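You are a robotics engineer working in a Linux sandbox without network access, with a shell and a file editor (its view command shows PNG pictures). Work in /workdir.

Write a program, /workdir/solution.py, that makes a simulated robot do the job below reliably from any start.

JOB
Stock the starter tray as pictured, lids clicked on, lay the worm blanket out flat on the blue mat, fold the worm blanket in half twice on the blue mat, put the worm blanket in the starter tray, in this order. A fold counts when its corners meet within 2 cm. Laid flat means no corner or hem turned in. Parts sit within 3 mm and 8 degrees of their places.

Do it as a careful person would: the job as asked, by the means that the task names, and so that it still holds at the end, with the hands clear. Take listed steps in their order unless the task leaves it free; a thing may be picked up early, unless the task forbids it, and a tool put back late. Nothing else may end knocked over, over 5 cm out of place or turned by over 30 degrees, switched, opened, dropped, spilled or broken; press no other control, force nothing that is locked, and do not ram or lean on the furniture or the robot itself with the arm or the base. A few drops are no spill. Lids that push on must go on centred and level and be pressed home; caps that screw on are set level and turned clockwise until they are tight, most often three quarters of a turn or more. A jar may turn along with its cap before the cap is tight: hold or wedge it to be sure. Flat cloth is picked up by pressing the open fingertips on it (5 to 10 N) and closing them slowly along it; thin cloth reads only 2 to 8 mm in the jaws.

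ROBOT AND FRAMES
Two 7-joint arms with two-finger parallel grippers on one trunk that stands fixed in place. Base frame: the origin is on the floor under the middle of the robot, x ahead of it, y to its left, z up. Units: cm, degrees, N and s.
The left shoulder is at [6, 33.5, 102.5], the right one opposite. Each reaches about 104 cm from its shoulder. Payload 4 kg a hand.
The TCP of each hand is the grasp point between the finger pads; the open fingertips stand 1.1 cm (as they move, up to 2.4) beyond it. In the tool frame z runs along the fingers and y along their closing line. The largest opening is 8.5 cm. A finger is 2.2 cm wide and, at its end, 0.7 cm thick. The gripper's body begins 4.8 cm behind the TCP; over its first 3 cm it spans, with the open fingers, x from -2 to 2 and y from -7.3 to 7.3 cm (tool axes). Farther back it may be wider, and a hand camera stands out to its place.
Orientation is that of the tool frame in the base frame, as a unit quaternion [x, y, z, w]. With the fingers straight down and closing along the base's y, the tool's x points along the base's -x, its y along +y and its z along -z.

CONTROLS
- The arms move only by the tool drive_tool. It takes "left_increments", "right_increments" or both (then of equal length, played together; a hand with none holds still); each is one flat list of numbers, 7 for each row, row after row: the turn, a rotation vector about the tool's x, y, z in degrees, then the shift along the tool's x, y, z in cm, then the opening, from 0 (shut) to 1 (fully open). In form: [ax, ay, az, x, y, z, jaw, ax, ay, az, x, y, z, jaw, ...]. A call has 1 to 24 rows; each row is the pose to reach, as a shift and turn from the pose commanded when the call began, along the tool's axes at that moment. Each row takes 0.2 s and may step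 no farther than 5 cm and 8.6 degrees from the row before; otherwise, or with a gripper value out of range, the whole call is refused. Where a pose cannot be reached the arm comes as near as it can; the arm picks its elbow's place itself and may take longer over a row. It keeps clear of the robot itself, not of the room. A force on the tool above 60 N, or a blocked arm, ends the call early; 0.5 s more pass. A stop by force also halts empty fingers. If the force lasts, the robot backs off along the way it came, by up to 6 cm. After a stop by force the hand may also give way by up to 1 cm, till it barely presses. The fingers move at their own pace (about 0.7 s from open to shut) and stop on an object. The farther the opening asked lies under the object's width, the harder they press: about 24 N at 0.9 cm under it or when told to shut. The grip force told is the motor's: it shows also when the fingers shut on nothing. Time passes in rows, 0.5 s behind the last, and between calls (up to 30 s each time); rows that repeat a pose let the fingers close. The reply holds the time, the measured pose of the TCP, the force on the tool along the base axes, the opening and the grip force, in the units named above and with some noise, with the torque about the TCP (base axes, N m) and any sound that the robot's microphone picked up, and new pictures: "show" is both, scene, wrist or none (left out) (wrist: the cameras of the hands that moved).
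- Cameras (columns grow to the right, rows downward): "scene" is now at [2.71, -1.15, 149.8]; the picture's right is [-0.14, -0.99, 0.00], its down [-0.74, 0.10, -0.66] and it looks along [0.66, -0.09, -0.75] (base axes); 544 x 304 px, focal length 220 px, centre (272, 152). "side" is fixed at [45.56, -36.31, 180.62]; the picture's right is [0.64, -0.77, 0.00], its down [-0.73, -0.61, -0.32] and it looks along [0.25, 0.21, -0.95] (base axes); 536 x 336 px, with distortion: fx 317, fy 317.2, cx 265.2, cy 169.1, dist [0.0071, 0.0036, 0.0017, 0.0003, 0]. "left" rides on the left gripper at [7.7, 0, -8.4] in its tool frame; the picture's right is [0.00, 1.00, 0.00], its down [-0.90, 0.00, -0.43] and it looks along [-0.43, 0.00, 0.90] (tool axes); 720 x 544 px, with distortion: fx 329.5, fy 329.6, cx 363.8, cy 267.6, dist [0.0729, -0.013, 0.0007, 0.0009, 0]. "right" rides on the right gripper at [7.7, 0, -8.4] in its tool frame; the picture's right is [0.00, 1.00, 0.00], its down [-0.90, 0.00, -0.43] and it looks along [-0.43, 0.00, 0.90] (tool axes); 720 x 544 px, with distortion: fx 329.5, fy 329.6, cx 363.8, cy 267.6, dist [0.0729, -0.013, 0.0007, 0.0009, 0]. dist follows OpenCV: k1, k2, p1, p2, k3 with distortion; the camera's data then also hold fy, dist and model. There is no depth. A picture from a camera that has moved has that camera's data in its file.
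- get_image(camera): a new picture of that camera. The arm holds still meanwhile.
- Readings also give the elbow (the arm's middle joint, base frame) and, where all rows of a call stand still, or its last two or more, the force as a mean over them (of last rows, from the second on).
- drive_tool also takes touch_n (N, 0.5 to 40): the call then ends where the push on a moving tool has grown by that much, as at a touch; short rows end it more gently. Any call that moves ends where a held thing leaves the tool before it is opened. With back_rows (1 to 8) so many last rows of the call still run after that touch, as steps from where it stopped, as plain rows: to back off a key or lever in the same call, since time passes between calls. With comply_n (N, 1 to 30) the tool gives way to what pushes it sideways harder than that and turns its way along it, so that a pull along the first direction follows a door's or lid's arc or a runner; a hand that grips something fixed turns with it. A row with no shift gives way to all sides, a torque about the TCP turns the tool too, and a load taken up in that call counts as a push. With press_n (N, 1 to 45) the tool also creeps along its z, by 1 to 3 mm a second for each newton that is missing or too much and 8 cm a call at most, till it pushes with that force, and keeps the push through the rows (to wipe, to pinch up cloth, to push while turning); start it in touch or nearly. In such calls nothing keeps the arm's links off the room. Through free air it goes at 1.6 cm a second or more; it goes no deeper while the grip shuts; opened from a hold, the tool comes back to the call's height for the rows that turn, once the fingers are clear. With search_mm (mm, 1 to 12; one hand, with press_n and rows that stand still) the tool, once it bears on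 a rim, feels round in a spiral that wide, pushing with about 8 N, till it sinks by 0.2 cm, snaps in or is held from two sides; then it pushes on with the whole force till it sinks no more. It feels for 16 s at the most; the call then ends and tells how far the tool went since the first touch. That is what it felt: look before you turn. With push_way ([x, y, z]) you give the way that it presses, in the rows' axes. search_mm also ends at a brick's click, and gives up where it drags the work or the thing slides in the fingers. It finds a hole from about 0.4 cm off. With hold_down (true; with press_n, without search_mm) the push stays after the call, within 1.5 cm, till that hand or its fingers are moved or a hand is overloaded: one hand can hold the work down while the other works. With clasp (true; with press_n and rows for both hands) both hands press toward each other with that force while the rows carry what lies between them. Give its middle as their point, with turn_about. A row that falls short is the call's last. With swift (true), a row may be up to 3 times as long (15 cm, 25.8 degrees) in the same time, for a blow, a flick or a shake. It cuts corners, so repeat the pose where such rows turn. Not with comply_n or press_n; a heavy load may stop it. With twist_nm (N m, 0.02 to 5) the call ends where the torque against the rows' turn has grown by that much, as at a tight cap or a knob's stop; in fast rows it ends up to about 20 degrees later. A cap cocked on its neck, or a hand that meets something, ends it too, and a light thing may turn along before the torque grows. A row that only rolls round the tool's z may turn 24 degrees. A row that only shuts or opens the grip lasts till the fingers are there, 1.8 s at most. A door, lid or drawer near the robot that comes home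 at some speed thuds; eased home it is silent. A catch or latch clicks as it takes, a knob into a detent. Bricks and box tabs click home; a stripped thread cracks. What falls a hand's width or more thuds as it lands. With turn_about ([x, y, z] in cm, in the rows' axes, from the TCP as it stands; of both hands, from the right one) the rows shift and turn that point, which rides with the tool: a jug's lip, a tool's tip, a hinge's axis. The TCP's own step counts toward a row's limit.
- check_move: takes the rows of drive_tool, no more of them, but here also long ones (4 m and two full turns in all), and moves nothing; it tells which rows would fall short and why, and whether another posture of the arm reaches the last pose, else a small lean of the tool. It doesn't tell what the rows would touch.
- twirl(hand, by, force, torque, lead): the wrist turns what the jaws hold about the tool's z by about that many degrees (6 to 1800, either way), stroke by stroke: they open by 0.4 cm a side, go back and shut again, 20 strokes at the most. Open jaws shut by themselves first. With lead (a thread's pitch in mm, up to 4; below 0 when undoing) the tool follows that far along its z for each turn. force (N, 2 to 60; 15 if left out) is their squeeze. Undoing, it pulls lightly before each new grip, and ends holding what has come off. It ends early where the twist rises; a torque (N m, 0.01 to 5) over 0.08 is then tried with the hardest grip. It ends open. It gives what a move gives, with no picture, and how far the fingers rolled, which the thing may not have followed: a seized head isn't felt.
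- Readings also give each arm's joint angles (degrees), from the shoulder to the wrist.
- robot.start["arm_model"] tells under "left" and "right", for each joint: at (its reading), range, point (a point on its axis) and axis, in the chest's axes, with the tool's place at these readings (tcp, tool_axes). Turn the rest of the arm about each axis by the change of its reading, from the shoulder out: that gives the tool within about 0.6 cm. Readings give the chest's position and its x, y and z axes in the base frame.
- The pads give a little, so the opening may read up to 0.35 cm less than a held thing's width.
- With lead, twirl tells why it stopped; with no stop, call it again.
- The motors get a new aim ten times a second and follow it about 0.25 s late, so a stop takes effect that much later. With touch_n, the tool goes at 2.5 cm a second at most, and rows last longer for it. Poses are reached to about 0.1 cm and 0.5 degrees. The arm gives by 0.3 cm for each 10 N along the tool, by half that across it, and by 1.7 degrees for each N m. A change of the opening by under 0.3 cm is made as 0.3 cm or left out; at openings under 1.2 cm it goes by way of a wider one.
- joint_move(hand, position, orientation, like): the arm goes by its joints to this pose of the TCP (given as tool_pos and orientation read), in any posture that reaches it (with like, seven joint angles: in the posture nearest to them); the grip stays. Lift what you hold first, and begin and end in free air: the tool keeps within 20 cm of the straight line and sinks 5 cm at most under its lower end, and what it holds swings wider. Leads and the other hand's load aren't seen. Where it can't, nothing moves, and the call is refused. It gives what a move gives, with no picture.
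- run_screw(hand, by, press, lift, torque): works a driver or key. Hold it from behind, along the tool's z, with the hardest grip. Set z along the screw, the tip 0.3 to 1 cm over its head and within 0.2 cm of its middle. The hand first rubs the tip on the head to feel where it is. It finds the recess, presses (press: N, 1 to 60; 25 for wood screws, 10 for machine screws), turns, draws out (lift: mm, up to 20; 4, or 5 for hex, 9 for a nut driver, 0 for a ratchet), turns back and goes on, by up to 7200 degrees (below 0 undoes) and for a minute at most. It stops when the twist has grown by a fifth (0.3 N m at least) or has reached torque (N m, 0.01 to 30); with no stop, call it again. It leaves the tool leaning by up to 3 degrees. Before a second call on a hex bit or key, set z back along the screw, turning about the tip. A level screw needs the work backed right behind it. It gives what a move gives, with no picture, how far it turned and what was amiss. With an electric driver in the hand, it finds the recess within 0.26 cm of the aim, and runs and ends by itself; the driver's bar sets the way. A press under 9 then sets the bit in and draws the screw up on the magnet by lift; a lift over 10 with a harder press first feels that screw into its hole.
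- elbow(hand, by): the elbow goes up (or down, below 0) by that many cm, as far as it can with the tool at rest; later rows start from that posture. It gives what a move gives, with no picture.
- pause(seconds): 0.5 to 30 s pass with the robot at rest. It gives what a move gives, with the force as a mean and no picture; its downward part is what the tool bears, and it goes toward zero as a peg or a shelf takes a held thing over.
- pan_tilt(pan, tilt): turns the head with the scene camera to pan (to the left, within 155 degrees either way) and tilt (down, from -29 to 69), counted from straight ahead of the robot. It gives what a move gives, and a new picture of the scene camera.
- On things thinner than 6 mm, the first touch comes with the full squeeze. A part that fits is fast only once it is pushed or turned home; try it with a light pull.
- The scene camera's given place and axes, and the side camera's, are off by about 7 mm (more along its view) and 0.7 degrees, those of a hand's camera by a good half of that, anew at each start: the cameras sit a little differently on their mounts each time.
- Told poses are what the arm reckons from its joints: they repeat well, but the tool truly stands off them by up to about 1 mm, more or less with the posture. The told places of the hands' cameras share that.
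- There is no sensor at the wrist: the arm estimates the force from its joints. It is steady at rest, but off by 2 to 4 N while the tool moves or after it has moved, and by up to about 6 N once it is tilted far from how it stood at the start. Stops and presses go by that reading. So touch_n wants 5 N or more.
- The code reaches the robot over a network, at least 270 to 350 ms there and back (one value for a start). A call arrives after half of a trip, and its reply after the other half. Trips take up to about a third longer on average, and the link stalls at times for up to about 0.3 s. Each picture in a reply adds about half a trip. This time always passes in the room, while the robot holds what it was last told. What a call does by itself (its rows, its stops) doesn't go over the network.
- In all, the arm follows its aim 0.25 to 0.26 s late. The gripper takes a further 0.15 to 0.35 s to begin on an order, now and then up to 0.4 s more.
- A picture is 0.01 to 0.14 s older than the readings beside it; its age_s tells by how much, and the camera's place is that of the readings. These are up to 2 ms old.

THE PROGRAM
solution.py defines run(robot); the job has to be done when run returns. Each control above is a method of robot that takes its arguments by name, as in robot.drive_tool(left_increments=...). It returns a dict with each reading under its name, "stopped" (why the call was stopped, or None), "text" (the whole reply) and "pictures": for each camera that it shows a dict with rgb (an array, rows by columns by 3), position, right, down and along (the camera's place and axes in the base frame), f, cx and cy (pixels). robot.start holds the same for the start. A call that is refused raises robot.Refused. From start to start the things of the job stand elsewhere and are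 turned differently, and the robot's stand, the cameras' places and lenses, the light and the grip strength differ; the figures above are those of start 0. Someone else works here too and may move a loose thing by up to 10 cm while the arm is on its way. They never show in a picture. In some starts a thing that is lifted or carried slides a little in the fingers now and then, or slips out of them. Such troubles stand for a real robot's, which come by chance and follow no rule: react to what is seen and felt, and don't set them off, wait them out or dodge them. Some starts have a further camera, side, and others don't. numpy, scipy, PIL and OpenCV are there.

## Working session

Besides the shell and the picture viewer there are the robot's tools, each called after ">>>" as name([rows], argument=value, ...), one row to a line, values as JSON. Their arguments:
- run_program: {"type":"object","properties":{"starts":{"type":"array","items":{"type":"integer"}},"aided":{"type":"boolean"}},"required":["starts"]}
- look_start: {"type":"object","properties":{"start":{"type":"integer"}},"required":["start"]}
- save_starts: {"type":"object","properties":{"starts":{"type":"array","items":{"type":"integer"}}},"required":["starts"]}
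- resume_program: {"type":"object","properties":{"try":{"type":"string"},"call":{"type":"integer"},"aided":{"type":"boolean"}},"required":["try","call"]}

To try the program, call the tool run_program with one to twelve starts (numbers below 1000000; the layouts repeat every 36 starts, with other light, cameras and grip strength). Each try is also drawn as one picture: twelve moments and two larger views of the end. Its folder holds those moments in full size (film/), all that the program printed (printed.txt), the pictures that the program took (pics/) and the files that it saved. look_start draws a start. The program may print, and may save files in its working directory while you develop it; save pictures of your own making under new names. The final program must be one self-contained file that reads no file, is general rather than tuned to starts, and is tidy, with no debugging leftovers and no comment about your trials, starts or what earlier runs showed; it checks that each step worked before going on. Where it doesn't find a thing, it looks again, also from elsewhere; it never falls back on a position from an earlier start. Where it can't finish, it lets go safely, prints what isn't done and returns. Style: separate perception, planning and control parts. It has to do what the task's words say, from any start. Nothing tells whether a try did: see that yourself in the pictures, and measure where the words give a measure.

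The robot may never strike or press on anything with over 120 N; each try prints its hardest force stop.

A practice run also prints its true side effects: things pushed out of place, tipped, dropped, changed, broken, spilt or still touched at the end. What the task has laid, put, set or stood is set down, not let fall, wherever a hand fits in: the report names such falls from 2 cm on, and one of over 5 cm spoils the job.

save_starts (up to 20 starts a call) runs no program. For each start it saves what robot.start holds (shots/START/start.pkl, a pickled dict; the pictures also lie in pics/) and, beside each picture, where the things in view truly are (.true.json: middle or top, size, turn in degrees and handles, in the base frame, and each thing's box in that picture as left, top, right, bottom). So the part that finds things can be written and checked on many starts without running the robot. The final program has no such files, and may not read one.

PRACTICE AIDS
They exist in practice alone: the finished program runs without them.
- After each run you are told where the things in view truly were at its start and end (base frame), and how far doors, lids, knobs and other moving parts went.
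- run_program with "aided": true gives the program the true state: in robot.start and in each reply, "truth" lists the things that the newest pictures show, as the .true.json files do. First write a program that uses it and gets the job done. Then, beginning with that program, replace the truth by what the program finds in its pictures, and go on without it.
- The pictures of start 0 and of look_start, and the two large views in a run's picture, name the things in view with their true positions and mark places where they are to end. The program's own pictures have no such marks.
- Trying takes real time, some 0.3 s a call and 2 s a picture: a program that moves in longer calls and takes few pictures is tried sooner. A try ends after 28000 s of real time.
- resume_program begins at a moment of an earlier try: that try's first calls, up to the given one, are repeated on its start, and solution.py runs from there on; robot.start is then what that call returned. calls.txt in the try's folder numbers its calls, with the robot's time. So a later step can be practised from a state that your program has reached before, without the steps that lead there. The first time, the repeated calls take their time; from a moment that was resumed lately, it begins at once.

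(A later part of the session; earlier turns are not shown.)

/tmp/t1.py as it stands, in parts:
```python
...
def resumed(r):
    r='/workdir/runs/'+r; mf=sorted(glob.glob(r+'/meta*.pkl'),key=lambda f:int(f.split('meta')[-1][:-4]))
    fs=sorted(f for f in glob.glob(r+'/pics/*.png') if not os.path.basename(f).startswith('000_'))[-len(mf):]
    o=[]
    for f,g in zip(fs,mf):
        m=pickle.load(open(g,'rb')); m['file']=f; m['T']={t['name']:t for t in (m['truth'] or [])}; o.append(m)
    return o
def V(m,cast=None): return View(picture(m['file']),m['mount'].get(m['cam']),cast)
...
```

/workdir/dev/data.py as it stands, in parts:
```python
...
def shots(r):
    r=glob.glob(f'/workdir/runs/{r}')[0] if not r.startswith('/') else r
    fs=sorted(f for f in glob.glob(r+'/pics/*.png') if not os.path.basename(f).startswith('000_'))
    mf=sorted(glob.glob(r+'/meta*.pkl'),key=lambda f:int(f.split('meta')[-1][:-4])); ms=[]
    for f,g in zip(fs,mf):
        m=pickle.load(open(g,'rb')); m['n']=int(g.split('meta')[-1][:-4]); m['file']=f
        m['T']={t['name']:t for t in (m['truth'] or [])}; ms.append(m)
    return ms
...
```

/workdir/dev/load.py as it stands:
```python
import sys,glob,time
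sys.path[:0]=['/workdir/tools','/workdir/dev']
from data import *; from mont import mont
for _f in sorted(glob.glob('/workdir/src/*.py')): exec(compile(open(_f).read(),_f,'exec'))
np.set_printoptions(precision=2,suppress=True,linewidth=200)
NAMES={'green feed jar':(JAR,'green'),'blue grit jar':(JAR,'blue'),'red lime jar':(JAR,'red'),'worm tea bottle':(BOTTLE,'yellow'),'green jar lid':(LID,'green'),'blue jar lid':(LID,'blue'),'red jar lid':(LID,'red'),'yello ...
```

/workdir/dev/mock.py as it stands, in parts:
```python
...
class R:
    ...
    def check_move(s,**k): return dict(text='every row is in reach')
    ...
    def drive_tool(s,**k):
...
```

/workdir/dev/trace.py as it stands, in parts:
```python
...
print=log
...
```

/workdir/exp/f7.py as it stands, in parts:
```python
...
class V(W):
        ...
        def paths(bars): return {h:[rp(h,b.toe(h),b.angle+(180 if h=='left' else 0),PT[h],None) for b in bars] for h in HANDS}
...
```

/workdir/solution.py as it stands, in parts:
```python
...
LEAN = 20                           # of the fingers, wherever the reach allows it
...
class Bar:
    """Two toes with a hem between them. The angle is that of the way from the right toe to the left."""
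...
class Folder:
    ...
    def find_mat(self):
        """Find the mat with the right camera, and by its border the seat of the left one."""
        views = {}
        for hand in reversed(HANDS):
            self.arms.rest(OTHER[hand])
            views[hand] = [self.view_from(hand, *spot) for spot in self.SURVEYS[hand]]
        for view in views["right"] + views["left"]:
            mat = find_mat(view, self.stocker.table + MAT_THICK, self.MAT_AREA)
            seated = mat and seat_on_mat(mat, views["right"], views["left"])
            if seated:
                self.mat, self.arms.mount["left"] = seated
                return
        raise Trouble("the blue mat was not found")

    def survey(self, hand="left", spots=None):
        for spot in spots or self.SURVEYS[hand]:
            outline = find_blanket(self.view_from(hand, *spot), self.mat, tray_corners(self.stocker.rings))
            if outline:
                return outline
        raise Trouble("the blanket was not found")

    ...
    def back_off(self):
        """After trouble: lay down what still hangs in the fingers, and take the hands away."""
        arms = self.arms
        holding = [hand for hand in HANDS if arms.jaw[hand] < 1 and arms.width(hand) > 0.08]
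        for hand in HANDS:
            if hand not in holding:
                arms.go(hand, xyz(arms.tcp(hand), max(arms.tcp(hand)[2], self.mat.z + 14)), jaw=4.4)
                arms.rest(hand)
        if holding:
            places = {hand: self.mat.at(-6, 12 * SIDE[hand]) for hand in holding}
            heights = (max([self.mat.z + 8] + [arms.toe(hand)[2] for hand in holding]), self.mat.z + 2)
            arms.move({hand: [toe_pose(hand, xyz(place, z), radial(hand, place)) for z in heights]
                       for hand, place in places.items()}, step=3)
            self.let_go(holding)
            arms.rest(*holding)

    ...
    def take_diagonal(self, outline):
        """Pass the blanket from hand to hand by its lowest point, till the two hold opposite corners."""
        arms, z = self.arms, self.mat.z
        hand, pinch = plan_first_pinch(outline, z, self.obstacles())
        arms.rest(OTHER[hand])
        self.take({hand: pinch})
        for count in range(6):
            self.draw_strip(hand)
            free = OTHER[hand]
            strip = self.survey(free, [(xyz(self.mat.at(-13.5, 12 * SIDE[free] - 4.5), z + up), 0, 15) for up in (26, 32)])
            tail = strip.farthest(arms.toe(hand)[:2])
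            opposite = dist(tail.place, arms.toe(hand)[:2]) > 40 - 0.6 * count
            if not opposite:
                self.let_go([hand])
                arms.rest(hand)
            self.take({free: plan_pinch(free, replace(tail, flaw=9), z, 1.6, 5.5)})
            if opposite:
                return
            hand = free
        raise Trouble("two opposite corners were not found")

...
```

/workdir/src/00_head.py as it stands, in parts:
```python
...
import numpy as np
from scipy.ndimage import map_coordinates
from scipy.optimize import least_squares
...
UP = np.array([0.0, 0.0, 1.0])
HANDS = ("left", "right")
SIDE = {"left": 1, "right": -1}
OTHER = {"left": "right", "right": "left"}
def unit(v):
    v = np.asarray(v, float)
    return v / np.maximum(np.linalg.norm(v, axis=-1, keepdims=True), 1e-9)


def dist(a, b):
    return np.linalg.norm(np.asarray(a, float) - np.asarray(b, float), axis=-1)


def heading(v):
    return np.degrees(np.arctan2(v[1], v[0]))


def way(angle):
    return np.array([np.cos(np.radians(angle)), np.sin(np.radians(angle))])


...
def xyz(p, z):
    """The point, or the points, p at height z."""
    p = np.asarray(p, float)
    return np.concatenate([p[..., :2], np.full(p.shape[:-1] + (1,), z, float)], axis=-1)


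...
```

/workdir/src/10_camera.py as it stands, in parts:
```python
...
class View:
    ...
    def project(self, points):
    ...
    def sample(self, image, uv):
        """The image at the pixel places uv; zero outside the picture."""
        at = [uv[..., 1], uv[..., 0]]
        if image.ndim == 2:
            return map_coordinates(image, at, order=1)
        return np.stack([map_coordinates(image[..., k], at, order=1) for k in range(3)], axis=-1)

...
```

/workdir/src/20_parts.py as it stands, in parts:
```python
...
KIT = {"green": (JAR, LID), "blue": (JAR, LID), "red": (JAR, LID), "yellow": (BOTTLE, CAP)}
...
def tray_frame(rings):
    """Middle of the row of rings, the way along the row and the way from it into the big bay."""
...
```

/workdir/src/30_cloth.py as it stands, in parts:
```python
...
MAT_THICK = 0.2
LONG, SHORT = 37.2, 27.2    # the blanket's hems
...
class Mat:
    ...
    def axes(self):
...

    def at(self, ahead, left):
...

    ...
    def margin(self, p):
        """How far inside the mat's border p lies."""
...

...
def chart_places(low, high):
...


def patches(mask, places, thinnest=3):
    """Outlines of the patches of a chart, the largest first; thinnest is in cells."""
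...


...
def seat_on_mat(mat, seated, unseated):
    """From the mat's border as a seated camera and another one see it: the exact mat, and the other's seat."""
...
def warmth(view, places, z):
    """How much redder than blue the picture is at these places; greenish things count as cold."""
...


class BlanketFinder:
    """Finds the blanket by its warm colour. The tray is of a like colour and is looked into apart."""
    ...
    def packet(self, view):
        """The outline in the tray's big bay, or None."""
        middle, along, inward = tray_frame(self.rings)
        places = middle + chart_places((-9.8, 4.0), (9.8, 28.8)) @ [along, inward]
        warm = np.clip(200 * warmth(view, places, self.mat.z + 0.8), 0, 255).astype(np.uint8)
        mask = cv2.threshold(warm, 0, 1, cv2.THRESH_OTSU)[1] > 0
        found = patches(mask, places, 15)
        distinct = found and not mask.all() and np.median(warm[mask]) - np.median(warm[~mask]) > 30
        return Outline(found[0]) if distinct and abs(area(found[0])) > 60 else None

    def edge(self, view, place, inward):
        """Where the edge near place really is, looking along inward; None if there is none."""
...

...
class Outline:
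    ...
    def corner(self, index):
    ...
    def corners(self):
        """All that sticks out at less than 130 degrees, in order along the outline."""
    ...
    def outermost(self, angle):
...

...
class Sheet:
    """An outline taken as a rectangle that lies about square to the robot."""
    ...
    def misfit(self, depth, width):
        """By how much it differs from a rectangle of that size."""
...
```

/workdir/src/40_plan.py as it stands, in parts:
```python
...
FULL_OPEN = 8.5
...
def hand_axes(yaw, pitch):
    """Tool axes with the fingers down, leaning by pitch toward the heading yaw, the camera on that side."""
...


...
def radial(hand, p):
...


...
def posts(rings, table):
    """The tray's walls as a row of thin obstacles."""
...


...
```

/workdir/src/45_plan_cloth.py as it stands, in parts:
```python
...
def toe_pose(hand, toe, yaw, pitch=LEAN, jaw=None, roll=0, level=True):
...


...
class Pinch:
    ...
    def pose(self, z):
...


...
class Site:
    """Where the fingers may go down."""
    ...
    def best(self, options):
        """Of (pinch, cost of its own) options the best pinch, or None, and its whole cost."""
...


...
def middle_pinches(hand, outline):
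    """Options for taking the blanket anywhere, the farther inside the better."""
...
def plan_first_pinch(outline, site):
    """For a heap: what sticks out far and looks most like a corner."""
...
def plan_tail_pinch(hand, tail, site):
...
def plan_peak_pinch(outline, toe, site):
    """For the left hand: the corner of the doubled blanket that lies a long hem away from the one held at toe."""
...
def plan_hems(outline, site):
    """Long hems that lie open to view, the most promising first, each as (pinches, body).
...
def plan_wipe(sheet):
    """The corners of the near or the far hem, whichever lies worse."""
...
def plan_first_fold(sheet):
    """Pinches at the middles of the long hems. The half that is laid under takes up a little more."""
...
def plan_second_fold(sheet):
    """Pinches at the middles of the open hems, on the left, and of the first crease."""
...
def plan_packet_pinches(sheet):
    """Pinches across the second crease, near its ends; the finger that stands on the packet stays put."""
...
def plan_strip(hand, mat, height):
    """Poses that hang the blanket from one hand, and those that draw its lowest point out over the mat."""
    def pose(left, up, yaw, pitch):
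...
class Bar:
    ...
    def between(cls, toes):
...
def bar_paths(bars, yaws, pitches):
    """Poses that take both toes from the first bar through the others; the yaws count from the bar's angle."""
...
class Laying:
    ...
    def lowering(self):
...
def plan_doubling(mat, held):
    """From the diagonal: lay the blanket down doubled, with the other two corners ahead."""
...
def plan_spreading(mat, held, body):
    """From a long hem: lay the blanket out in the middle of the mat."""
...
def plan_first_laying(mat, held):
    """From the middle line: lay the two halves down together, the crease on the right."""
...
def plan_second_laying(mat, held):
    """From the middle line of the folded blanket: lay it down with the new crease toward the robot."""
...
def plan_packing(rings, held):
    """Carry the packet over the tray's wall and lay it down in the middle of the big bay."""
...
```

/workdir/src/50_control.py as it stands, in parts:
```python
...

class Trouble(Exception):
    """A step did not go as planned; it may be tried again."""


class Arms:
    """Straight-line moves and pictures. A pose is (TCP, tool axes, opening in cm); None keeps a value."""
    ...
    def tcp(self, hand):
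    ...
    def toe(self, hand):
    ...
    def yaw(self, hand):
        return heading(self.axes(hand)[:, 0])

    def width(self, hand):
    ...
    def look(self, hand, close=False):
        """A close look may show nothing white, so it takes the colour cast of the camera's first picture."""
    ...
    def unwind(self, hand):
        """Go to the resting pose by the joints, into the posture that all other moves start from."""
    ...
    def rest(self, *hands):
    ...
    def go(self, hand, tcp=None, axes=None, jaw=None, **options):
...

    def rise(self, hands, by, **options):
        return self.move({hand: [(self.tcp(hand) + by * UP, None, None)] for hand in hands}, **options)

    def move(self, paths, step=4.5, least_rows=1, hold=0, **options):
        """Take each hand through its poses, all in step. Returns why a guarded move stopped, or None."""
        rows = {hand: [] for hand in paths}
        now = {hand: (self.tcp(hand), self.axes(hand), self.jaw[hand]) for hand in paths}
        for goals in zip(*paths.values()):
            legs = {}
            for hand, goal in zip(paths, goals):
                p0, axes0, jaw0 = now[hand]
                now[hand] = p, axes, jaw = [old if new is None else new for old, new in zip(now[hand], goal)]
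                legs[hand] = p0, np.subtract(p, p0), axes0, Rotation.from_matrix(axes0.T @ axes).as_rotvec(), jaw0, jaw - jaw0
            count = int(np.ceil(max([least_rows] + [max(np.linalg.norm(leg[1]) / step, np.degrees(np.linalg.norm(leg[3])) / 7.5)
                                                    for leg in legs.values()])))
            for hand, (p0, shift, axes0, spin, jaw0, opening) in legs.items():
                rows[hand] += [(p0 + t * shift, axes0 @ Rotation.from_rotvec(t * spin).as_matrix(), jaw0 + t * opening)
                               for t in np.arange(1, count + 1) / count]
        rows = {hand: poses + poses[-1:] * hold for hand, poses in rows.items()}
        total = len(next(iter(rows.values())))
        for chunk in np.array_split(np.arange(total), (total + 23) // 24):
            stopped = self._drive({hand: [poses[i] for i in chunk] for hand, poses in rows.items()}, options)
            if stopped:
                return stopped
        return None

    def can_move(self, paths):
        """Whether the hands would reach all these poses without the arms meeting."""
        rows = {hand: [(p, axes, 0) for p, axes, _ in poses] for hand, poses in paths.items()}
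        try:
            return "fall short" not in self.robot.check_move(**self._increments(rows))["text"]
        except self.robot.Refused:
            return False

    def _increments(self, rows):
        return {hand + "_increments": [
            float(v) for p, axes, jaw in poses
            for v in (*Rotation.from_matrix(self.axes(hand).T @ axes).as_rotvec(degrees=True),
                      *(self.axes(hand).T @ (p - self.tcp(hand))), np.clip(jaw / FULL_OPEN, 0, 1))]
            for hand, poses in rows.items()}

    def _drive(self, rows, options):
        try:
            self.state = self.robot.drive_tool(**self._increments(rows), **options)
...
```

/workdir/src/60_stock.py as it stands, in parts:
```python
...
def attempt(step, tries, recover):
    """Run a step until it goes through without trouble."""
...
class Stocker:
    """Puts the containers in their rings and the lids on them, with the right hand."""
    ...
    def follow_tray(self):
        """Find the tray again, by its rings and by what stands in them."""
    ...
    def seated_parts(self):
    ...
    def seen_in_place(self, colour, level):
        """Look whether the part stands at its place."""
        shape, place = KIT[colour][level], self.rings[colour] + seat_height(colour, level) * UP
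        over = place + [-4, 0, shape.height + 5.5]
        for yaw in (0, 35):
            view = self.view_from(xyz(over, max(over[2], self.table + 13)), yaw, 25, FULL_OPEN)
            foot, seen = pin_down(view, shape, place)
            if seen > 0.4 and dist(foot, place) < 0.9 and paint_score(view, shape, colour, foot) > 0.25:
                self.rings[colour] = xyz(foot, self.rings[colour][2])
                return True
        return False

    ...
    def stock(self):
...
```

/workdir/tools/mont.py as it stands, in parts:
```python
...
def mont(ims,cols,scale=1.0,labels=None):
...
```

```bash
cd /workdir && cat > /tmp/t3.py <<'E'
exec(open('/tmp/t1.py').read().split("if __name__")[0])
ims=[];lab=[]
L=[(r,resumed('0%d_start0'%r)[-1]) for r in (20,21,22,23)]
for s in (1,4,5,7,8,11,2,3):
    ms=[m for m in shots(f'014_start{s}') if m['cam']=='right' and ('pack' in m['who'] or m['who'].startswith('find_tray'))]
    L.append((100+s,ms[-1] if 'pack' in ms[-1]['who'] else ms[0]))
for r,m in L:
    v=V(m); middle,along,inward=tray_frame(rings)
    places=middle+chart_places((-9.8,4.0),(9.8,28.8))@[along,inward]
    rgb=v.sample(v.rgb,v.project(xyz(places,75.1))); w=np.clip(200*warmth(v,places,75.1),0,255).astype(np.uint8)
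    t,mask=cv2.threshold(w,0,255,cv2.THRESH_OTSU)
    print(r,m['who'],t,np.median(w[mask>0]),np.median(w[mask==0]))
    ims.append(np.hstack([(np.clip(rgb,0,1)*255).astype(np.uint8)[::-1,::-1,::-1],np.dstack([w[::-1,::-1]]*3),np.dstack([mask[::-1,::-1]]*3)])); lab.append(str(r))
cv2.imwrite('v/b.png',mont(ims,2,1.0,lab))
E
python /tmp/t3.py
```

```text
20 pack:1498<main<run 92.0 131.0 51.0
21 pack:1539<main<run 96.0 133.0 54.0
22 pack:1539<main<run 95.0 137.0 53.0
23 pack:1634<main<run 95.0 134.0 55.0
101 pack:1457<main<run 86.0 118.0 52.0
104 pack:1457<main<run 90.0 126.0 52.0
105 pack:1457<main<run 96.0 134.0 58.0
107 find_tray:976<stock<main 0.0 41.0 0.0
108 find_tray:976<stock<main 64.0 75.0 51.0
111 find_tray:976<stock<main 52.0 54.0 50.0
102 find_tray:976<stock<main 86.0 118.0 54.0
103 find_tray:976<stock<main 67.0 86.0 51.0
```

View /workdir/v/b.png

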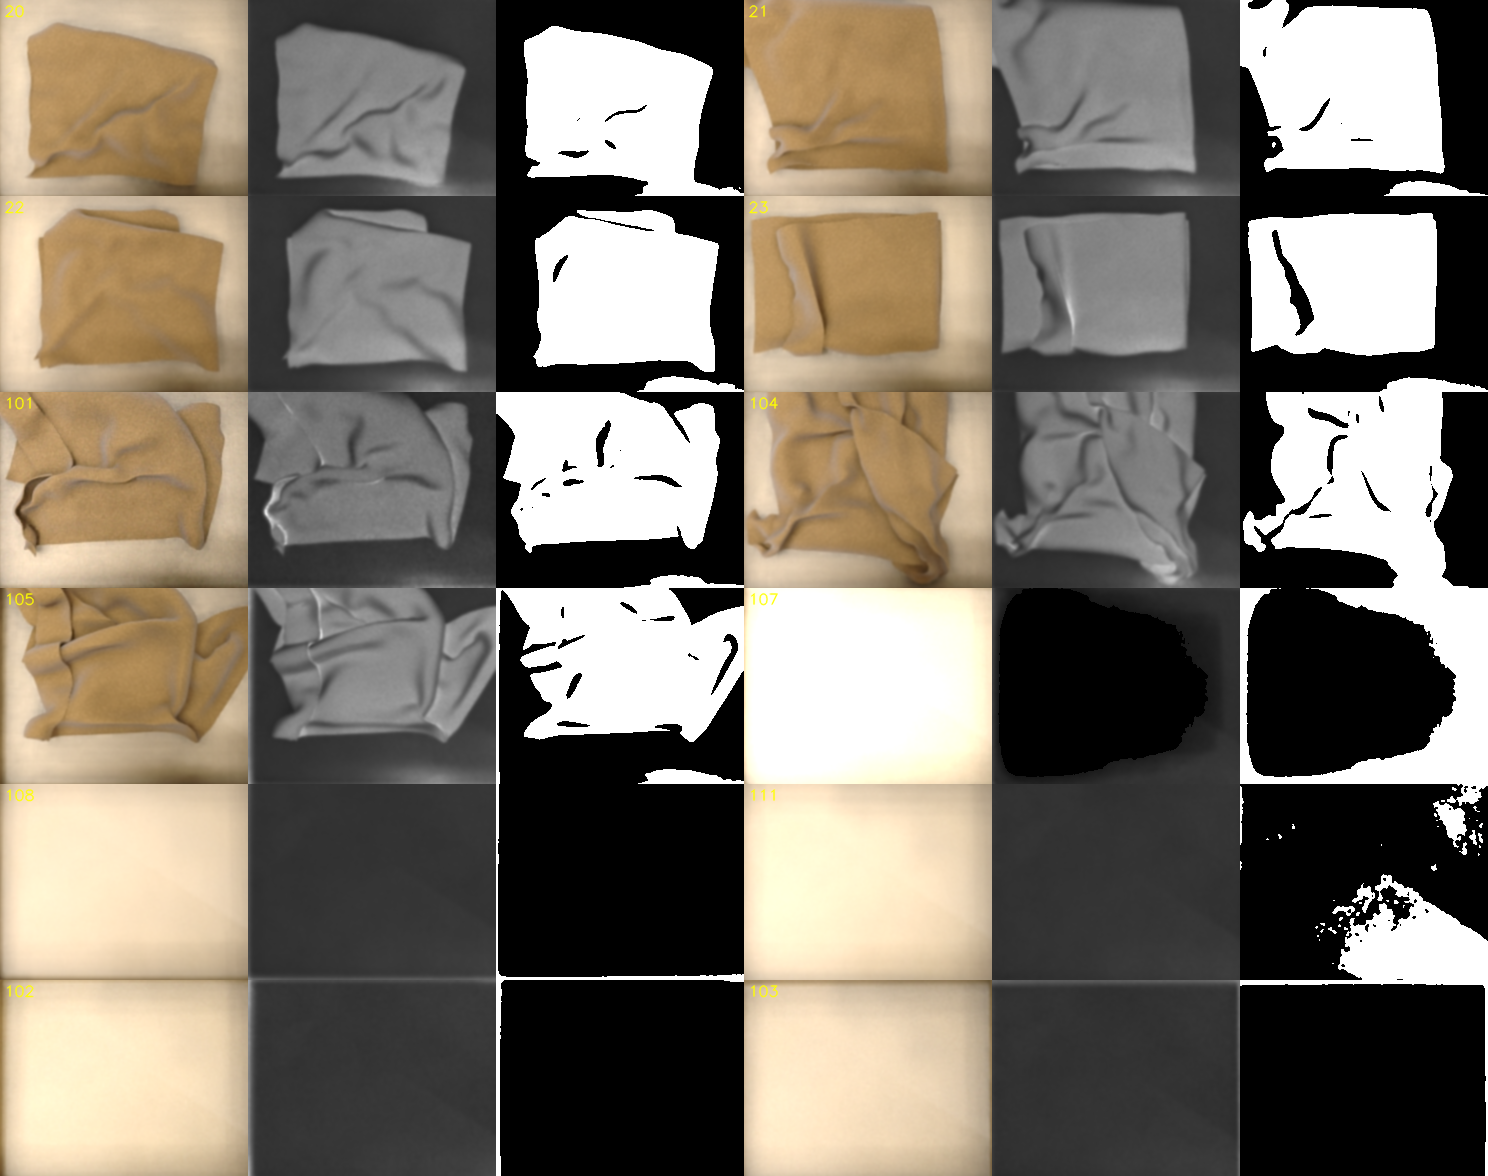

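```bash
cd /workdir && python - <<'E'
s=open('src/00_head.py').read()
s=s.replace("from scipy.ndimage import map_coordinates","from scipy.ndimage import binary_fill_holes, map_coordinates")
open('src/00_head.py','w').write(s)
c=open('src/30_cloth.py').read()
c=c.replace("found = patches(mask, places, 15)","found = patches(binary_fill_holes(mask), places, 15)").replace("np.median(warm[~mask]) > 30","np.median(warm[~mask]) > 45")
open('src/30_cloth.py','w').write(c)

k=open('src/50_control.py').read()
a=k.index("    def move(self, paths"); b=k.index("    def can_move(")
k=k[:a]+'''    def move(self, paths, step=4.5, least_rows=1, hold=0, **options):
        """Take each hand through its poses, all in step. Returns why a guarded move stopped, or None."""
        rows = [self._poses(paths)]
        for goals in zip(*paths.values()):
            goals = {hand: [old if new is None else new for old, new in zip(rows[-1][hand], goal)]
                     for hand, goal in zip(paths, goals)}
            rows += rows_between(rows[-1], goals, step, least_rows)
        rows = rows[1:] + rows[-1:] * hold
        while rows:
            rows = rows_between(self._poses(paths), rows[0], 4.9, 1, 8.4) + rows[1:]
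            stopped = self._drive(rows[:MOST_ROWS], options)
            if stopped:
                return stopped
            rows = rows[MOST_ROWS:]
        return None

    def can_move(self, paths):
        """Whether the hands would reach all these poses."""
        rows = [dict(zip(paths, poses)) for poses in zip(*paths.values())]
        try:
            return "fall short" not in self.robot.check_move(**self._increments(rows))["text"]
        except self.robot.Refused:
            return False

    def grip(self, hands, jaw, **options):
        return self.move({hand: [(None, None, jaw)] for hand in hands}, **options)

    def shift(self, shifts, jaw=None, **options):
        return self.move({hand: [(self.tcp(hand) + shift, None, jaw)] for hand, shift in shifts.items()}, **options)

    def rise(self, hands, by, **options):
        return self.shift({hand: by * UP for hand in hands}, **options)

    def slide(self, shifts, force, jaw=None, **options):
        """Push straight down with that force, whatever the lean of the hands, while they shift over the surface."""
        down = unit(sum(self.axes(hand).T @ -UP for hand in shifts))
        return self.shift({hand: xyz(shift, 0) for hand, shift in shifts.items()}, jaw,
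                          press_n=force, push_way=down.tolist(), **options)

    def press_down(self, hands, force, rows, **options):
        return self.slide({hand: (0, 0) for hand in hands}, force, least_rows=rows, **options)

    def _poses(self, hands):
        return {hand: (self.tcp(hand), self.axes(hand), self.jaw[hand]) for hand in hands}

    def _increments(self, rows):
        return {hand + "_increments": [
            float(v) for p, axes, jaw in (row[hand] for row in rows)
            for v in (*Rotation.from_matrix(self.axes(hand).T @ axes).as_rotvec(degrees=True),
                      *(self.axes(hand).T @ (p - self.tcp(hand))), np.clip(jaw / FULL_OPEN, 0, 1))]
            for hand in rows[0]}

    def _drive(self, rows, options):
        try:
            self.state = self.robot.drive_tool(**self._increments(rows), **options)
        except self.robot.Refused as refusal:
            raise Trouble(f"a move was refused: {refusal}") from refusal
        self.jaw.update({hand: pose[2] for hand, pose in rows[-1].items()})
        self.snaps += "heard: snap" in self.state["text"]
        stopped = self.state["stopped"]
        if stopped and any(word in stopped for word in ("left the tool", "passed its limit", "blocked")):
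            raise Trouble(stopped.split(";")[0])
        return stopped

'''
k=k.replace('''    def rise(self, hands, by, **options):
        return self.move({hand: [(self.tcp(hand) + by * UP, None, None)] for hand in hands}, **options)

    def move(''','''    def move(''')
k=k.replace('''        return heading(self.axes(hand)[:, 0])''','''        return heading(self.axes(hand)[:, 1]) + 90''')
k=k.replace('''class Trouble(Exception):
    """A step did not go as planned; it may be tried again."""

''','''MOST_ROWS = 24          # in one call


class Trouble(Exception):
    """A step did not go as planned; it may be tried again."""


def rows_between(starts, goals, step, least_rows, most_turn=7.5):
    """Evenly spaced rows, each with a pose for every hand, from starts up to goals."""
    shifts = {hand: np.subtract(goals[hand][0], starts[hand][0]) for hand in goals}
    spins = {hand: Rotation.from_matrix(starts[hand][1].T @ goals[hand][1]).as_rotvec(degrees=True) for hand in goals}
    count = int(np.ceil(max(least_rows, *(np.linalg.norm(shift) / step for shift in shifts.values()),
                            *(np.linalg.norm(spin) / most_turn for spin in spins.values()))))
    return [{hand: (p + t * shifts[hand], axes @ Rotation.from_rotvec(t * spins[hand], degrees=True).as_matrix(),
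                    jaw + t * (goals[hand][2] - jaw)) for hand, (p, axes, jaw) in starts.items()}
            for t in np.arange(1, count + 1) / count]

''')
open('src/50_control.py','w').write(k)

t=open('src/60_stock.py').read()
t=t.replace('''        """Look whether the part stands at its place."""''','''        """Look from the side whether the part stands at its place."""''')
t=t.replace('''        over = place + [-4, 0, shape.height + 5.5]
        for yaw in (0, 35):
            view = self.view_from(xyz(over, max(over[2], self.table + 13)), yaw, 25, FULL_OPEN)
''','''        height = max(place[2] + shape.height + 5.5, self.table + 13)
        for shift, yaw in (((-4, 9), -20), ((-12, 3), 0)):
            view = self.view_from(xyz(place[:2] + shift, height), yaw, 25, FULL_OPEN)
''')
open('src/60_stock.py','w').write(t)
E
cat > src/70_blanket.py <<'E'
# ======================================================================== the job: the blanket

FLAT, HALVED, QUARTERED = (SHORT, LONG), (SHORT, 18.4), (13.3, 18.4)    # depth and width of the blanket
HOVER = 4.0             # height of the toes for a close look


class ClothHands:
    """Looking at the blanket, taking it and laying it down."""

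    MAT_AREA = (45, 100, -25, 45)
    SURVEYS = {"left": (((63, 11, 109), 0, 15), ((56, 11, 116), 0, 25)),
               "right": (((62, 3, 106), 20, 20), ((56, 0, 114), 20, 28))}

    def __init__(self, arms, stocker):
        self.arms = arms
        self.stocker = stocker
        self.mat = None
        self.misses = []

    @property
    def finder(self):
        return BlanketFinder(self.mat, self.stocker.rings)

    @property
    def site(self):
        stocker = self.stocker
        return Site(self.mat, posts(stocker.rings, stocker.table) + stocker.seated_parts(), self.misses)

    def view_from(self, hand, tcp, yaw, pitch):
        self.arms.go(hand, tcp, hand_axes(yaw, pitch), FULL_OPEN)
        return self.arms.look(hand)

    def find_mat(self):
        """Find the mat with the right camera, and by its border the seat of the left one."""
        views = {}
        for hand in reversed(HANDS):
            self.arms.rest(OTHER[hand])
            views[hand] = [self.view_from(hand, *spot) for spot in self.SURVEYS[hand]]
        for view in views["right"] + views["left"]:
            mat = find_mat(view, self.stocker.table + MAT_THICK, self.MAT_AREA)
            seated = mat and seat_on_mat(mat, views["right"], views["left"])
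            if seated:
                self.mat, self.arms.mount["left"] = seated
                return
        raise Trouble("the blue mat was not found")

    def survey(self):
        """The outline on the mat, or None."""
        for spot in self.SURVEYS["left"]:
            outline = self.finder.outline(self.view_from("left", *spot))
            if outline:
                return outline
        return None

    def survey_bay(self):
        """The outline in the tray, or None."""
        self.arms.rest("left")
        middle, along, inward = tray_frame(self.stocker.rings)
        over = xyz(middle + 16 * inward - 7 * along, self.mat.z + 26)
        return self.finder.packet(self.view_from("right", over, 0, 15))

    def approach(self, pinches):
        return {hand: [pinch.pose(self.mat.z + up) for up in (14, HOVER)] for hand, pinch in pinches.items()}

    def aim(self, pinches):
        """Hover over the places and correct each by a close look. Returns the pictures."""
        arms, views = self.arms, {}
        arms.move(self.approach(pinches))
        for hand, pinch in pinches.items():
            if dist(arms.tcp(hand), pinch.pose(self.mat.z + HOVER)[0]) > 2:
                self.missed(pinch, "a place on the blanket is out of reach")
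            if pinch.kind != "middle":
                views[hand] = arms.look(hand, close=True)
                find = self.finder.tip if pinch.kind == "tip" else self.finder.edge
                place = find(views[hand], pinch.place, pinch.inward)
                if place is None:
                    self.missed(pinch, "the blanket is not where it was seen")
                pinch.place = place
        return views

    def missed(self, pinch, why):
        self.misses.append(pinch.place)
        raise Trouble(why)

    def touch_down(self, pinches, force):
        self.arms.move({hand: [pinch.pose(self.mat.z + up) for up in (2.5, 0.7)] for hand, pinch in pinches.items()},
                       step=1.2, touch_n=10)
        self.arms.press_down(pinches, force, 4)

    def close_on(self, pinches):
        self.touch_down(pinches, 6)
        self.arms.slide({hand: pinch.shift * pinch.inward for hand, pinch in pinches.items()}, 6, jaw=0,
                        least_rows=8, hold=1)
        self.arms.rise(pinches, 0.9, hold=3)
        for hand, pinch in pinches.items():
            if not self.holds(hand):
                self.missed(pinch, "the fingers did not catch the blanket")

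    def take(self, pinches):
        self.aim(pinches)
        self.close_on(pinches)

    def holds(self, hand):
        return self.arms.jaw[hand] < 1 and self.arms.width(hand) > 0.08

    def check_held(self, hands):
        if not all(self.holds(hand) for hand in hands):
            raise Trouble("the blanket slipped out of the fingers")

    def let_go(self, hands, away=(0, 0)):
        self.arms.shift({hand: xyz(away, 0.6) for hand in hands}, jaw=3.8, least_rows=5, hold=1)
        self.arms.rise(hands, 11, step=2.5)

    def held_bar(self):
        return Bar.between({hand: self.arms.toe(hand) for hand in HANDS})

    def held_yaws(self):
        return {hand: self.arms.yaw(hand) - self.held_bar().angle for hand in HANDS}

    def tauten(self, middle, longest):
        """Lift the blanket to middle and move the hands apart till it is taut between them."""
        held, yaws = self.held_bar(), self.held_yaws()
        slack = Bar(middle, self.mat.angle + 90, min(held.span, longest - 3))
        self.arms.move(bar_paths([held, slack], yaws, (LEAN, LEAN)), step=3, hold=2)
        apart = {hand: xyz(SIDE[hand] * way(slack.angle), 0) for hand in HANDS}
        if self.arms.shift({hand: (longest - slack.span) / 2 * apart[hand] for hand in HANDS}, step=0.35, touch_n=6):
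            self.arms.shift({hand: -0.3 * apart[hand] for hand in HANDS})
        self.check_held(HANDS)

    def lay(self, laying):
        yaws = self.held_yaws()
        lifting = [self.held_bar()] + laying.lifting + laying.lowering[:1]
        self.arms.move(bar_paths(lifting, yaws, laying.pitches), step=1.35 * laying.step, hold=4)
        self.check_held(HANDS)
        self.arms.move(bar_paths(laying.lowering, yaws, laying.pitches), step=laying.step)

    def bring_low(self, hands):
        """Bring what hangs in these hands down over the mat, each hand on its own side."""
        arms, z = self.arms, self.mat.z
        places = {hand: self.mat.at(-8, 12 * SIDE[hand] - 1) for hand in hands}
        high = max(z + 10, *(arms.toe(hand)[2] for hand in hands))
        arms.move({hand: [toe_pose(hand, xyz(place, up), -SIDE[hand] * 45, 25) for up in (high, z + 2.5)]
                   for hand, place in places.items()}, step=3.5)

    def back_off(self):
        """After trouble: lay down what still hangs in the fingers, and take the hands away."""
        arms = self.arms
        for hand in HANDS:
            if not self.holds(hand) or arms.toe(hand)[2] < self.mat.z + 4:
                arms.grip([hand], max(arms.jaw[hand], 3.8), least_rows=3)
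        holding = [hand for hand in HANDS if self.holds(hand)]
        for hand in HANDS:
            if hand not in holding:
                arms.go(hand, xyz(arms.tcp(hand), max(arms.tcp(hand)[2], self.mat.z + 15)), step=3)
                arms.rest(hand)
        if holding:
            self.bring_low(holding)
            self.let_go(holding)
            arms.rest(*holding)


class Folder(ClothHands):
    """Lays the blanket out, folds it and packs it."""

    STEPS = ("laying the blanket out flat", "the first fold", "the second fold", "putting the blanket in the tray")

    def __init__(self, arms, stocker):
        super().__init__(arms, stocker)
        self.done = 0           # steps that hold so far
        self.rounds = 0         # of laying out, in all

    # ---- laying out

    def show_tail(self, hand):
        """Let the blanket hang from one hand and trail over the mat.

        Returns its lowest point, and about how far that is from the fingers along the cloth.
        """
        arms, free = self.arms, OTHER[hand]
        arms.rest(free)
        for height in (28, 14):
            lifting, drawing = plan_strip(hand, self.mat, height)
            arms.move({hand: [(arms.tcp(hand) + 12 * UP, None, None)] + lifting}, step=4, hold=2)
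            self.check_held([hand])
            arms.move({hand: drawing}, step=2.5)
            strip = self.finder.outline(arms.look(free))
            if strip:
                tail = strip.outermost(self.mat.angle + 90 * SIDE[free])
                trail = SIDE[hand] * (arms.toe(hand)[1] - tail.place[1])
                if trail > 14:
                    return tail, height + trail - 7
        raise Trouble("the blanket's lowest point was not found")

    def take_tail(self, hand):
        """Take the lowest point of what hangs from the other hand. Returns how far the two holds are apart."""
        def step():
            tail, length = self.show_tail(OTHER[hand])
            pinch = plan_tail_pinch(hand, tail, self.site)
            if pinch is None:
                raise Trouble("the blanket's lowest point lies too near other things")
            self.take({hand: pinch})
            return length

        def recover():
            self.let_go([hand])
            self.check_held([OTHER[hand]])

        return attempt(step, 3, recover)

    def take_diagonal(self, pinch):
        """Pass the blanket from hand to hand by its lowest point, till the two hold opposite corners."""
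        hand = pinch.hand
        self.arms.rest(OTHER[hand])
        self.take({hand: pinch})
        for needed in (42, 40, 38, 36):
            if self.take_tail(OTHER[hand]) > needed:
                return
            self.bring_low(HANDS)
            self.let_go([hand])
            hand = OTHER[hand]
        raise Trouble("two opposite corners were not found")

    def open_up(self, pinch):
        """Hang the blanket by its diagonal and lay it down doubled, which shows the other two corners."""
        if pinch is None:
            raise Trouble("the blanket lies where the fingers cannot take it")
        self.misses.clear() if len(self.misses) > 6 else None
        self.take_diagonal(pinch)
        self.tauten(xyz(self.mat.at(-6, -3), self.mat.z + 22), 41)
        if self.held_bar().span < LONG - 1:
            return self.spread(-1)
        self.lay(plan_doubling(self.mat, self.held_bar()))
        self.let_go(["left"])
        outline = self.survey()
        peak = outline and plan_peak_pinch(outline, self.arms.toe("right")[:2], self.site)
        if not peak:
            return self.let_go(["right"])
        self.take({"left": peak})
        return self.spread(1)

    def spread(self, body):
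        self.tauten(xyz(self.mat.at(-2, -1), self.mat.z + 18), LONG - 1.5)
        self.lay(plan_spreading(self.mat, self.held_bar(), body))
        self.let_go(HANDS)

    def wipe(self, corners):
        """Stroke two corners outward with the shut fingertips."""
        places = {hand: corner.place + 2.6 * corner.inward for hand, corner in corners.items()}
        self.arms.move({hand: [toe_pose(hand, xyz(place, self.mat.z + up), radial(hand, place), jaw=0)
                               for up in (14, 3, 1.2)] for hand, place in places.items()})
        self.arms.press_down(HANDS, 5, 4)
        self.arms.slide({hand: -1.6 * corner.inward for hand, corner in corners.items()}, 4, step=0.4)
        self.arms.rise(HANDS, 11, step=2.5)

    def lies_as(self, sheet, size, slack):
        return sheet.misfit(*size) < slack and abs(sheet.angle) < 15 and self.mat.margin(sheet.places).min() > 0

    def lay_flat(self):
        spreads = wipes = 0
        while self.rounds < 30:
            self.rounds += 1
            self.arms.rest("right")
            outline = self.survey()
            if outline is None:
                self.open_up(self.pinch_in_tray())
                continue
            sheet = Sheet(outline)
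            if self.lies_as(sheet, FLAT, 1.1 + 0.1 * (spreads + wipes)):
                return
            if spreads and wipes < 2 and self.lies_as(sheet, FLAT, 2.6):
                wipes += 1
                self.wipe(plan_wipe(sheet))
                continue
            hems = (hem for hem in plan_hems(outline, self.site)[:4] if self.arms.can_move(self.approach(hem[0])))
            hem = next(hems, None) if spreads < 4 else None
            if hem:
                spreads, wipes = spreads + 1, 0
                self.take(hem[0])
                self.spread(hem[1])
            else:
                spreads = wipes = 0
                self.open_up(plan_first_pinch(outline, self.site))
        raise Trouble("the blanket would not lie flat")

    def pinch_in_tray(self):
        outline = self.survey_bay()
        if outline is None:
            raise Trouble("the blanket was not found")
        return self.site.best(middle_pinches("right", outline))[0]

    # ---- folding and packing

    def expect(self, size, slack):
        """The blanket as the steps so far should have left it; otherwise they have to be done again."""
        self.arms.rest("right")
        outline = self.survey()
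        if outline is None or not self.lies_as(Sheet(outline), size, slack):
            self.done = 0
            raise Trouble("the blanket does not lie as it should")
        return Sheet(outline)

    def fold_across(self):
        """Lift the blanket by its middle line, so that the halves hang together, and lay it down."""
        pinches = plan_first_fold(self.expect(FLAT, 2.0))
        self.arms.go("left", xyz(self.mat.at(0.5, 4.5), self.mat.z + 28), hand_axes(0, 28))
        self.take(pinches)
        laying = plan_first_laying(self.mat, self.held_bar())
        self.lay(laying)
        self.let_go(HANDS, -1.2 * laying.back)

    def bare_lower_hem(self, pinch):
        """Push the upper hem back, so that the fingers can stand on both layers. Returns the pinch for that."""
        arms, hand = self.arms, pinch.hand
        self.touch_down({hand: pinch}, 5)
        arms.slide({hand: 1.7 * pinch.inward}, 4, step=0.35)
        lower = self.finder.edge(arms.look(hand, close=True), pinch.place, pinch.inward)
        lower = pinch.place if lower is None else lower
        overhang = (lower - pinch.place) @ pinch.inward
        arms.slide({hand: np.clip(overhang, 0.3, 1.5) * pinch.inward}, 4, step=0.35)
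        pinch = replace(pinch, place=lower, depth=0.55, opening=3.8)
        arms.move({hand: [(arms.tcp(hand) + 2 * UP, None, None), pinch.pose(self.mat.z + 2.8)]}, step=1.2)
        return pinch

    def fold_again(self):
        """The same for the folded blanket, the other way across."""
        pinches = plan_second_fold(self.expect(HALVED, 1.3))
        hem = pinches["left"]
        breadth = self.finder.breadth(self.aim(pinches)["left"], hem.place, hem.inward)
        pinches["left"] = self.bare_lower_hem(hem)
        self.close_on(pinches)
        self.arms.rise(HANDS, 1.3, hold=1)
        if self.finder.breadth(self.arms.look("left", close=True), hem.place, hem.inward) > breadth - 2.2:
            self.arms.rise(HANDS, -1.3)
            raise Trouble("the lower layer was not caught")
        laying = plan_second_laying(self.mat, self.held_bar())
        self.lay(laying)
        self.let_go(HANDS, -1.2 * laying.back)

    def pack(self):
        self.arms.rest("left")
        self.stocker.follow_tray()
        self.take(plan_packet_pinches(self.expect(QUARTERED, 1.3)))
        laying = plan_packing(self.stocker.rings, self.held_bar())
        self.lay(laying)
        self.let_go(HANDS, -1.2 * laying.back)
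        outline = self.survey_bay()
        if outline is None or Sheet(outline).misfit(*QUARTERED) > 2.2:
            self.done = 0
            raise Trouble("the blanket does not lie well in the tray")

    def work(self):
        def remaining_steps():
            for step in (self.lay_flat, self.fold_across, self.fold_again, self.pack)[self.done:]:
                step()
                self.done += 1

        attempt(self.find_mat, 2, lambda: None)
        attempt(remaining_steps, 14, self.back_off)

E
cat > src/90_run.py <<'E'
# ======================================================================== the whole job


def run(robot):
    arms = Arms(robot)
    stocker = Stocker(arms)
    folder = Folder(arms, stocker)
    try:
        for hand in HANDS:
            arms.unwind(hand)
        stocker.stock()
        folder.work()
        arms.rest(*HANDS)
    except Trouble:
        missing = [f"the {colour} {shape.name}" for colour in KIT for shape in KIT[colour][stocker.filled[colour]:]]
        print("not done:", ", ".join(missing + list(Folder.STEPS[folder.done:])))
    else:
        print("done")
E
cat src/50_control.py | sed -n 1,75p
```

```text
# ======================================================================== control

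MOST_ROWS = 24          # in one call


class Trouble(Exception):
    """A step did not go as planned; it may be tried again."""


def rows_between(starts, goals, step, least_rows, most_turn=7.5):
    """Evenly spaced rows, each with a pose for every hand, from starts up to goals."""
    shifts = {hand: np.subtract(goals[hand][0], starts[hand][0]) for hand in goals}
    spins = {hand: Rotation.from_matrix(starts[hand][1].T @ goals[hand][1]).as_rotvec(degrees=True) for hand in goals}
    count = int(np.ceil(max(least_rows, *(np.linalg.norm(shift) / step for shift in shifts.values()),
                            *(np.linalg.norm(spin) / most_turn for spin in spins.values()))))
    return [{hand: (p + t * shifts[hand], axes @ Rotation.from_rotvec(t * spins[hand], degrees=True).as_matrix(),
                    jaw + t * (goals[hand][2] - jaw)) for hand, (p, axes, jaw) in starts.items()}
            for t in np.arange(1, count + 1) / count]


class Arms:
    """Straight-line moves and pictures. A pose is (TCP, tool axes, opening in cm); None keeps a value."""

    def __init__(self, robot):
        self.robot = robot
        self.state = robot.start
        self.jaw = {hand: min(FULL_OPEN, self.width(hand)) for hand in HANDS}
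        self.mount = {hand: np.zeros(6) for hand in HANDS}
        self.cast = {}
        self.snaps = 0

    def tcp(self, hand):
        return np.array(self.state[hand + "_tool_pos"], float)

    def axes(self, hand):
        return Rotation.from_quat(self.state[hand + "_orientation"]).as_matrix()

    def toe(self, hand):
        return self.tcp(hand) + self.axes(hand) @ TOE

    def yaw(self, hand):
        return heading(self.axes(hand)[:, 1]) + 90

    def width(self, hand):
        return self.state[hand + "_gripper_width"]

    def look(self, hand, close=False):
        """A close look may show nothing white, so it takes the colour cast of the camera's first picture."""
        picture = self.robot.get_image(camera=hand)["pictures"][hand]
        view = View(picture, self.mount[hand], self.cast.get(hand) if close else None)
        self.cast.setdefault(hand, view.cast)
        return view

    def unwind(self, hand):
        """Go to the resting pose by the joints, into the posture that all other moves start from."""
        orientation = Rotation.from_matrix(hand_axes(0, 15)).as_quat()
        self.state = self.robot.joint_move(hand=hand, position=list(REST[hand]), orientation=orientation.tolist(),
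                                           like=REST_JOINTS)

    def rest(self, *hands):
        self.move({hand: [(REST[hand], hand_axes(0, 15), FULL_OPEN)] for hand in hands})

    def go(self, hand, tcp=None, axes=None, jaw=None, **options):
        return self.move({hand: [(tcp, axes, jaw)]}, **options)

    def move(self, paths, step=4.5, least_rows=1, hold=0, **options):
        """Take each hand through its poses, all in step. Returns why a guarded move stopped, or None."""
        rows = [self._poses(paths)]
        for goals in zip(*paths.values()):
            goals = {hand: [old if new is None else new for old, new in zip(rows[-1][hand], goal)]
                     for hand, goal in zip(paths, goals)}
            rows += rows_between(rows[-1], goals, step, least_rows)
        rows = rows[1:] + rows[-1:] * hold
        while rows:
            rows = rows_between(self._poses(paths), rows[0], 4.9, 1, 8.4) + rows[1:]
```

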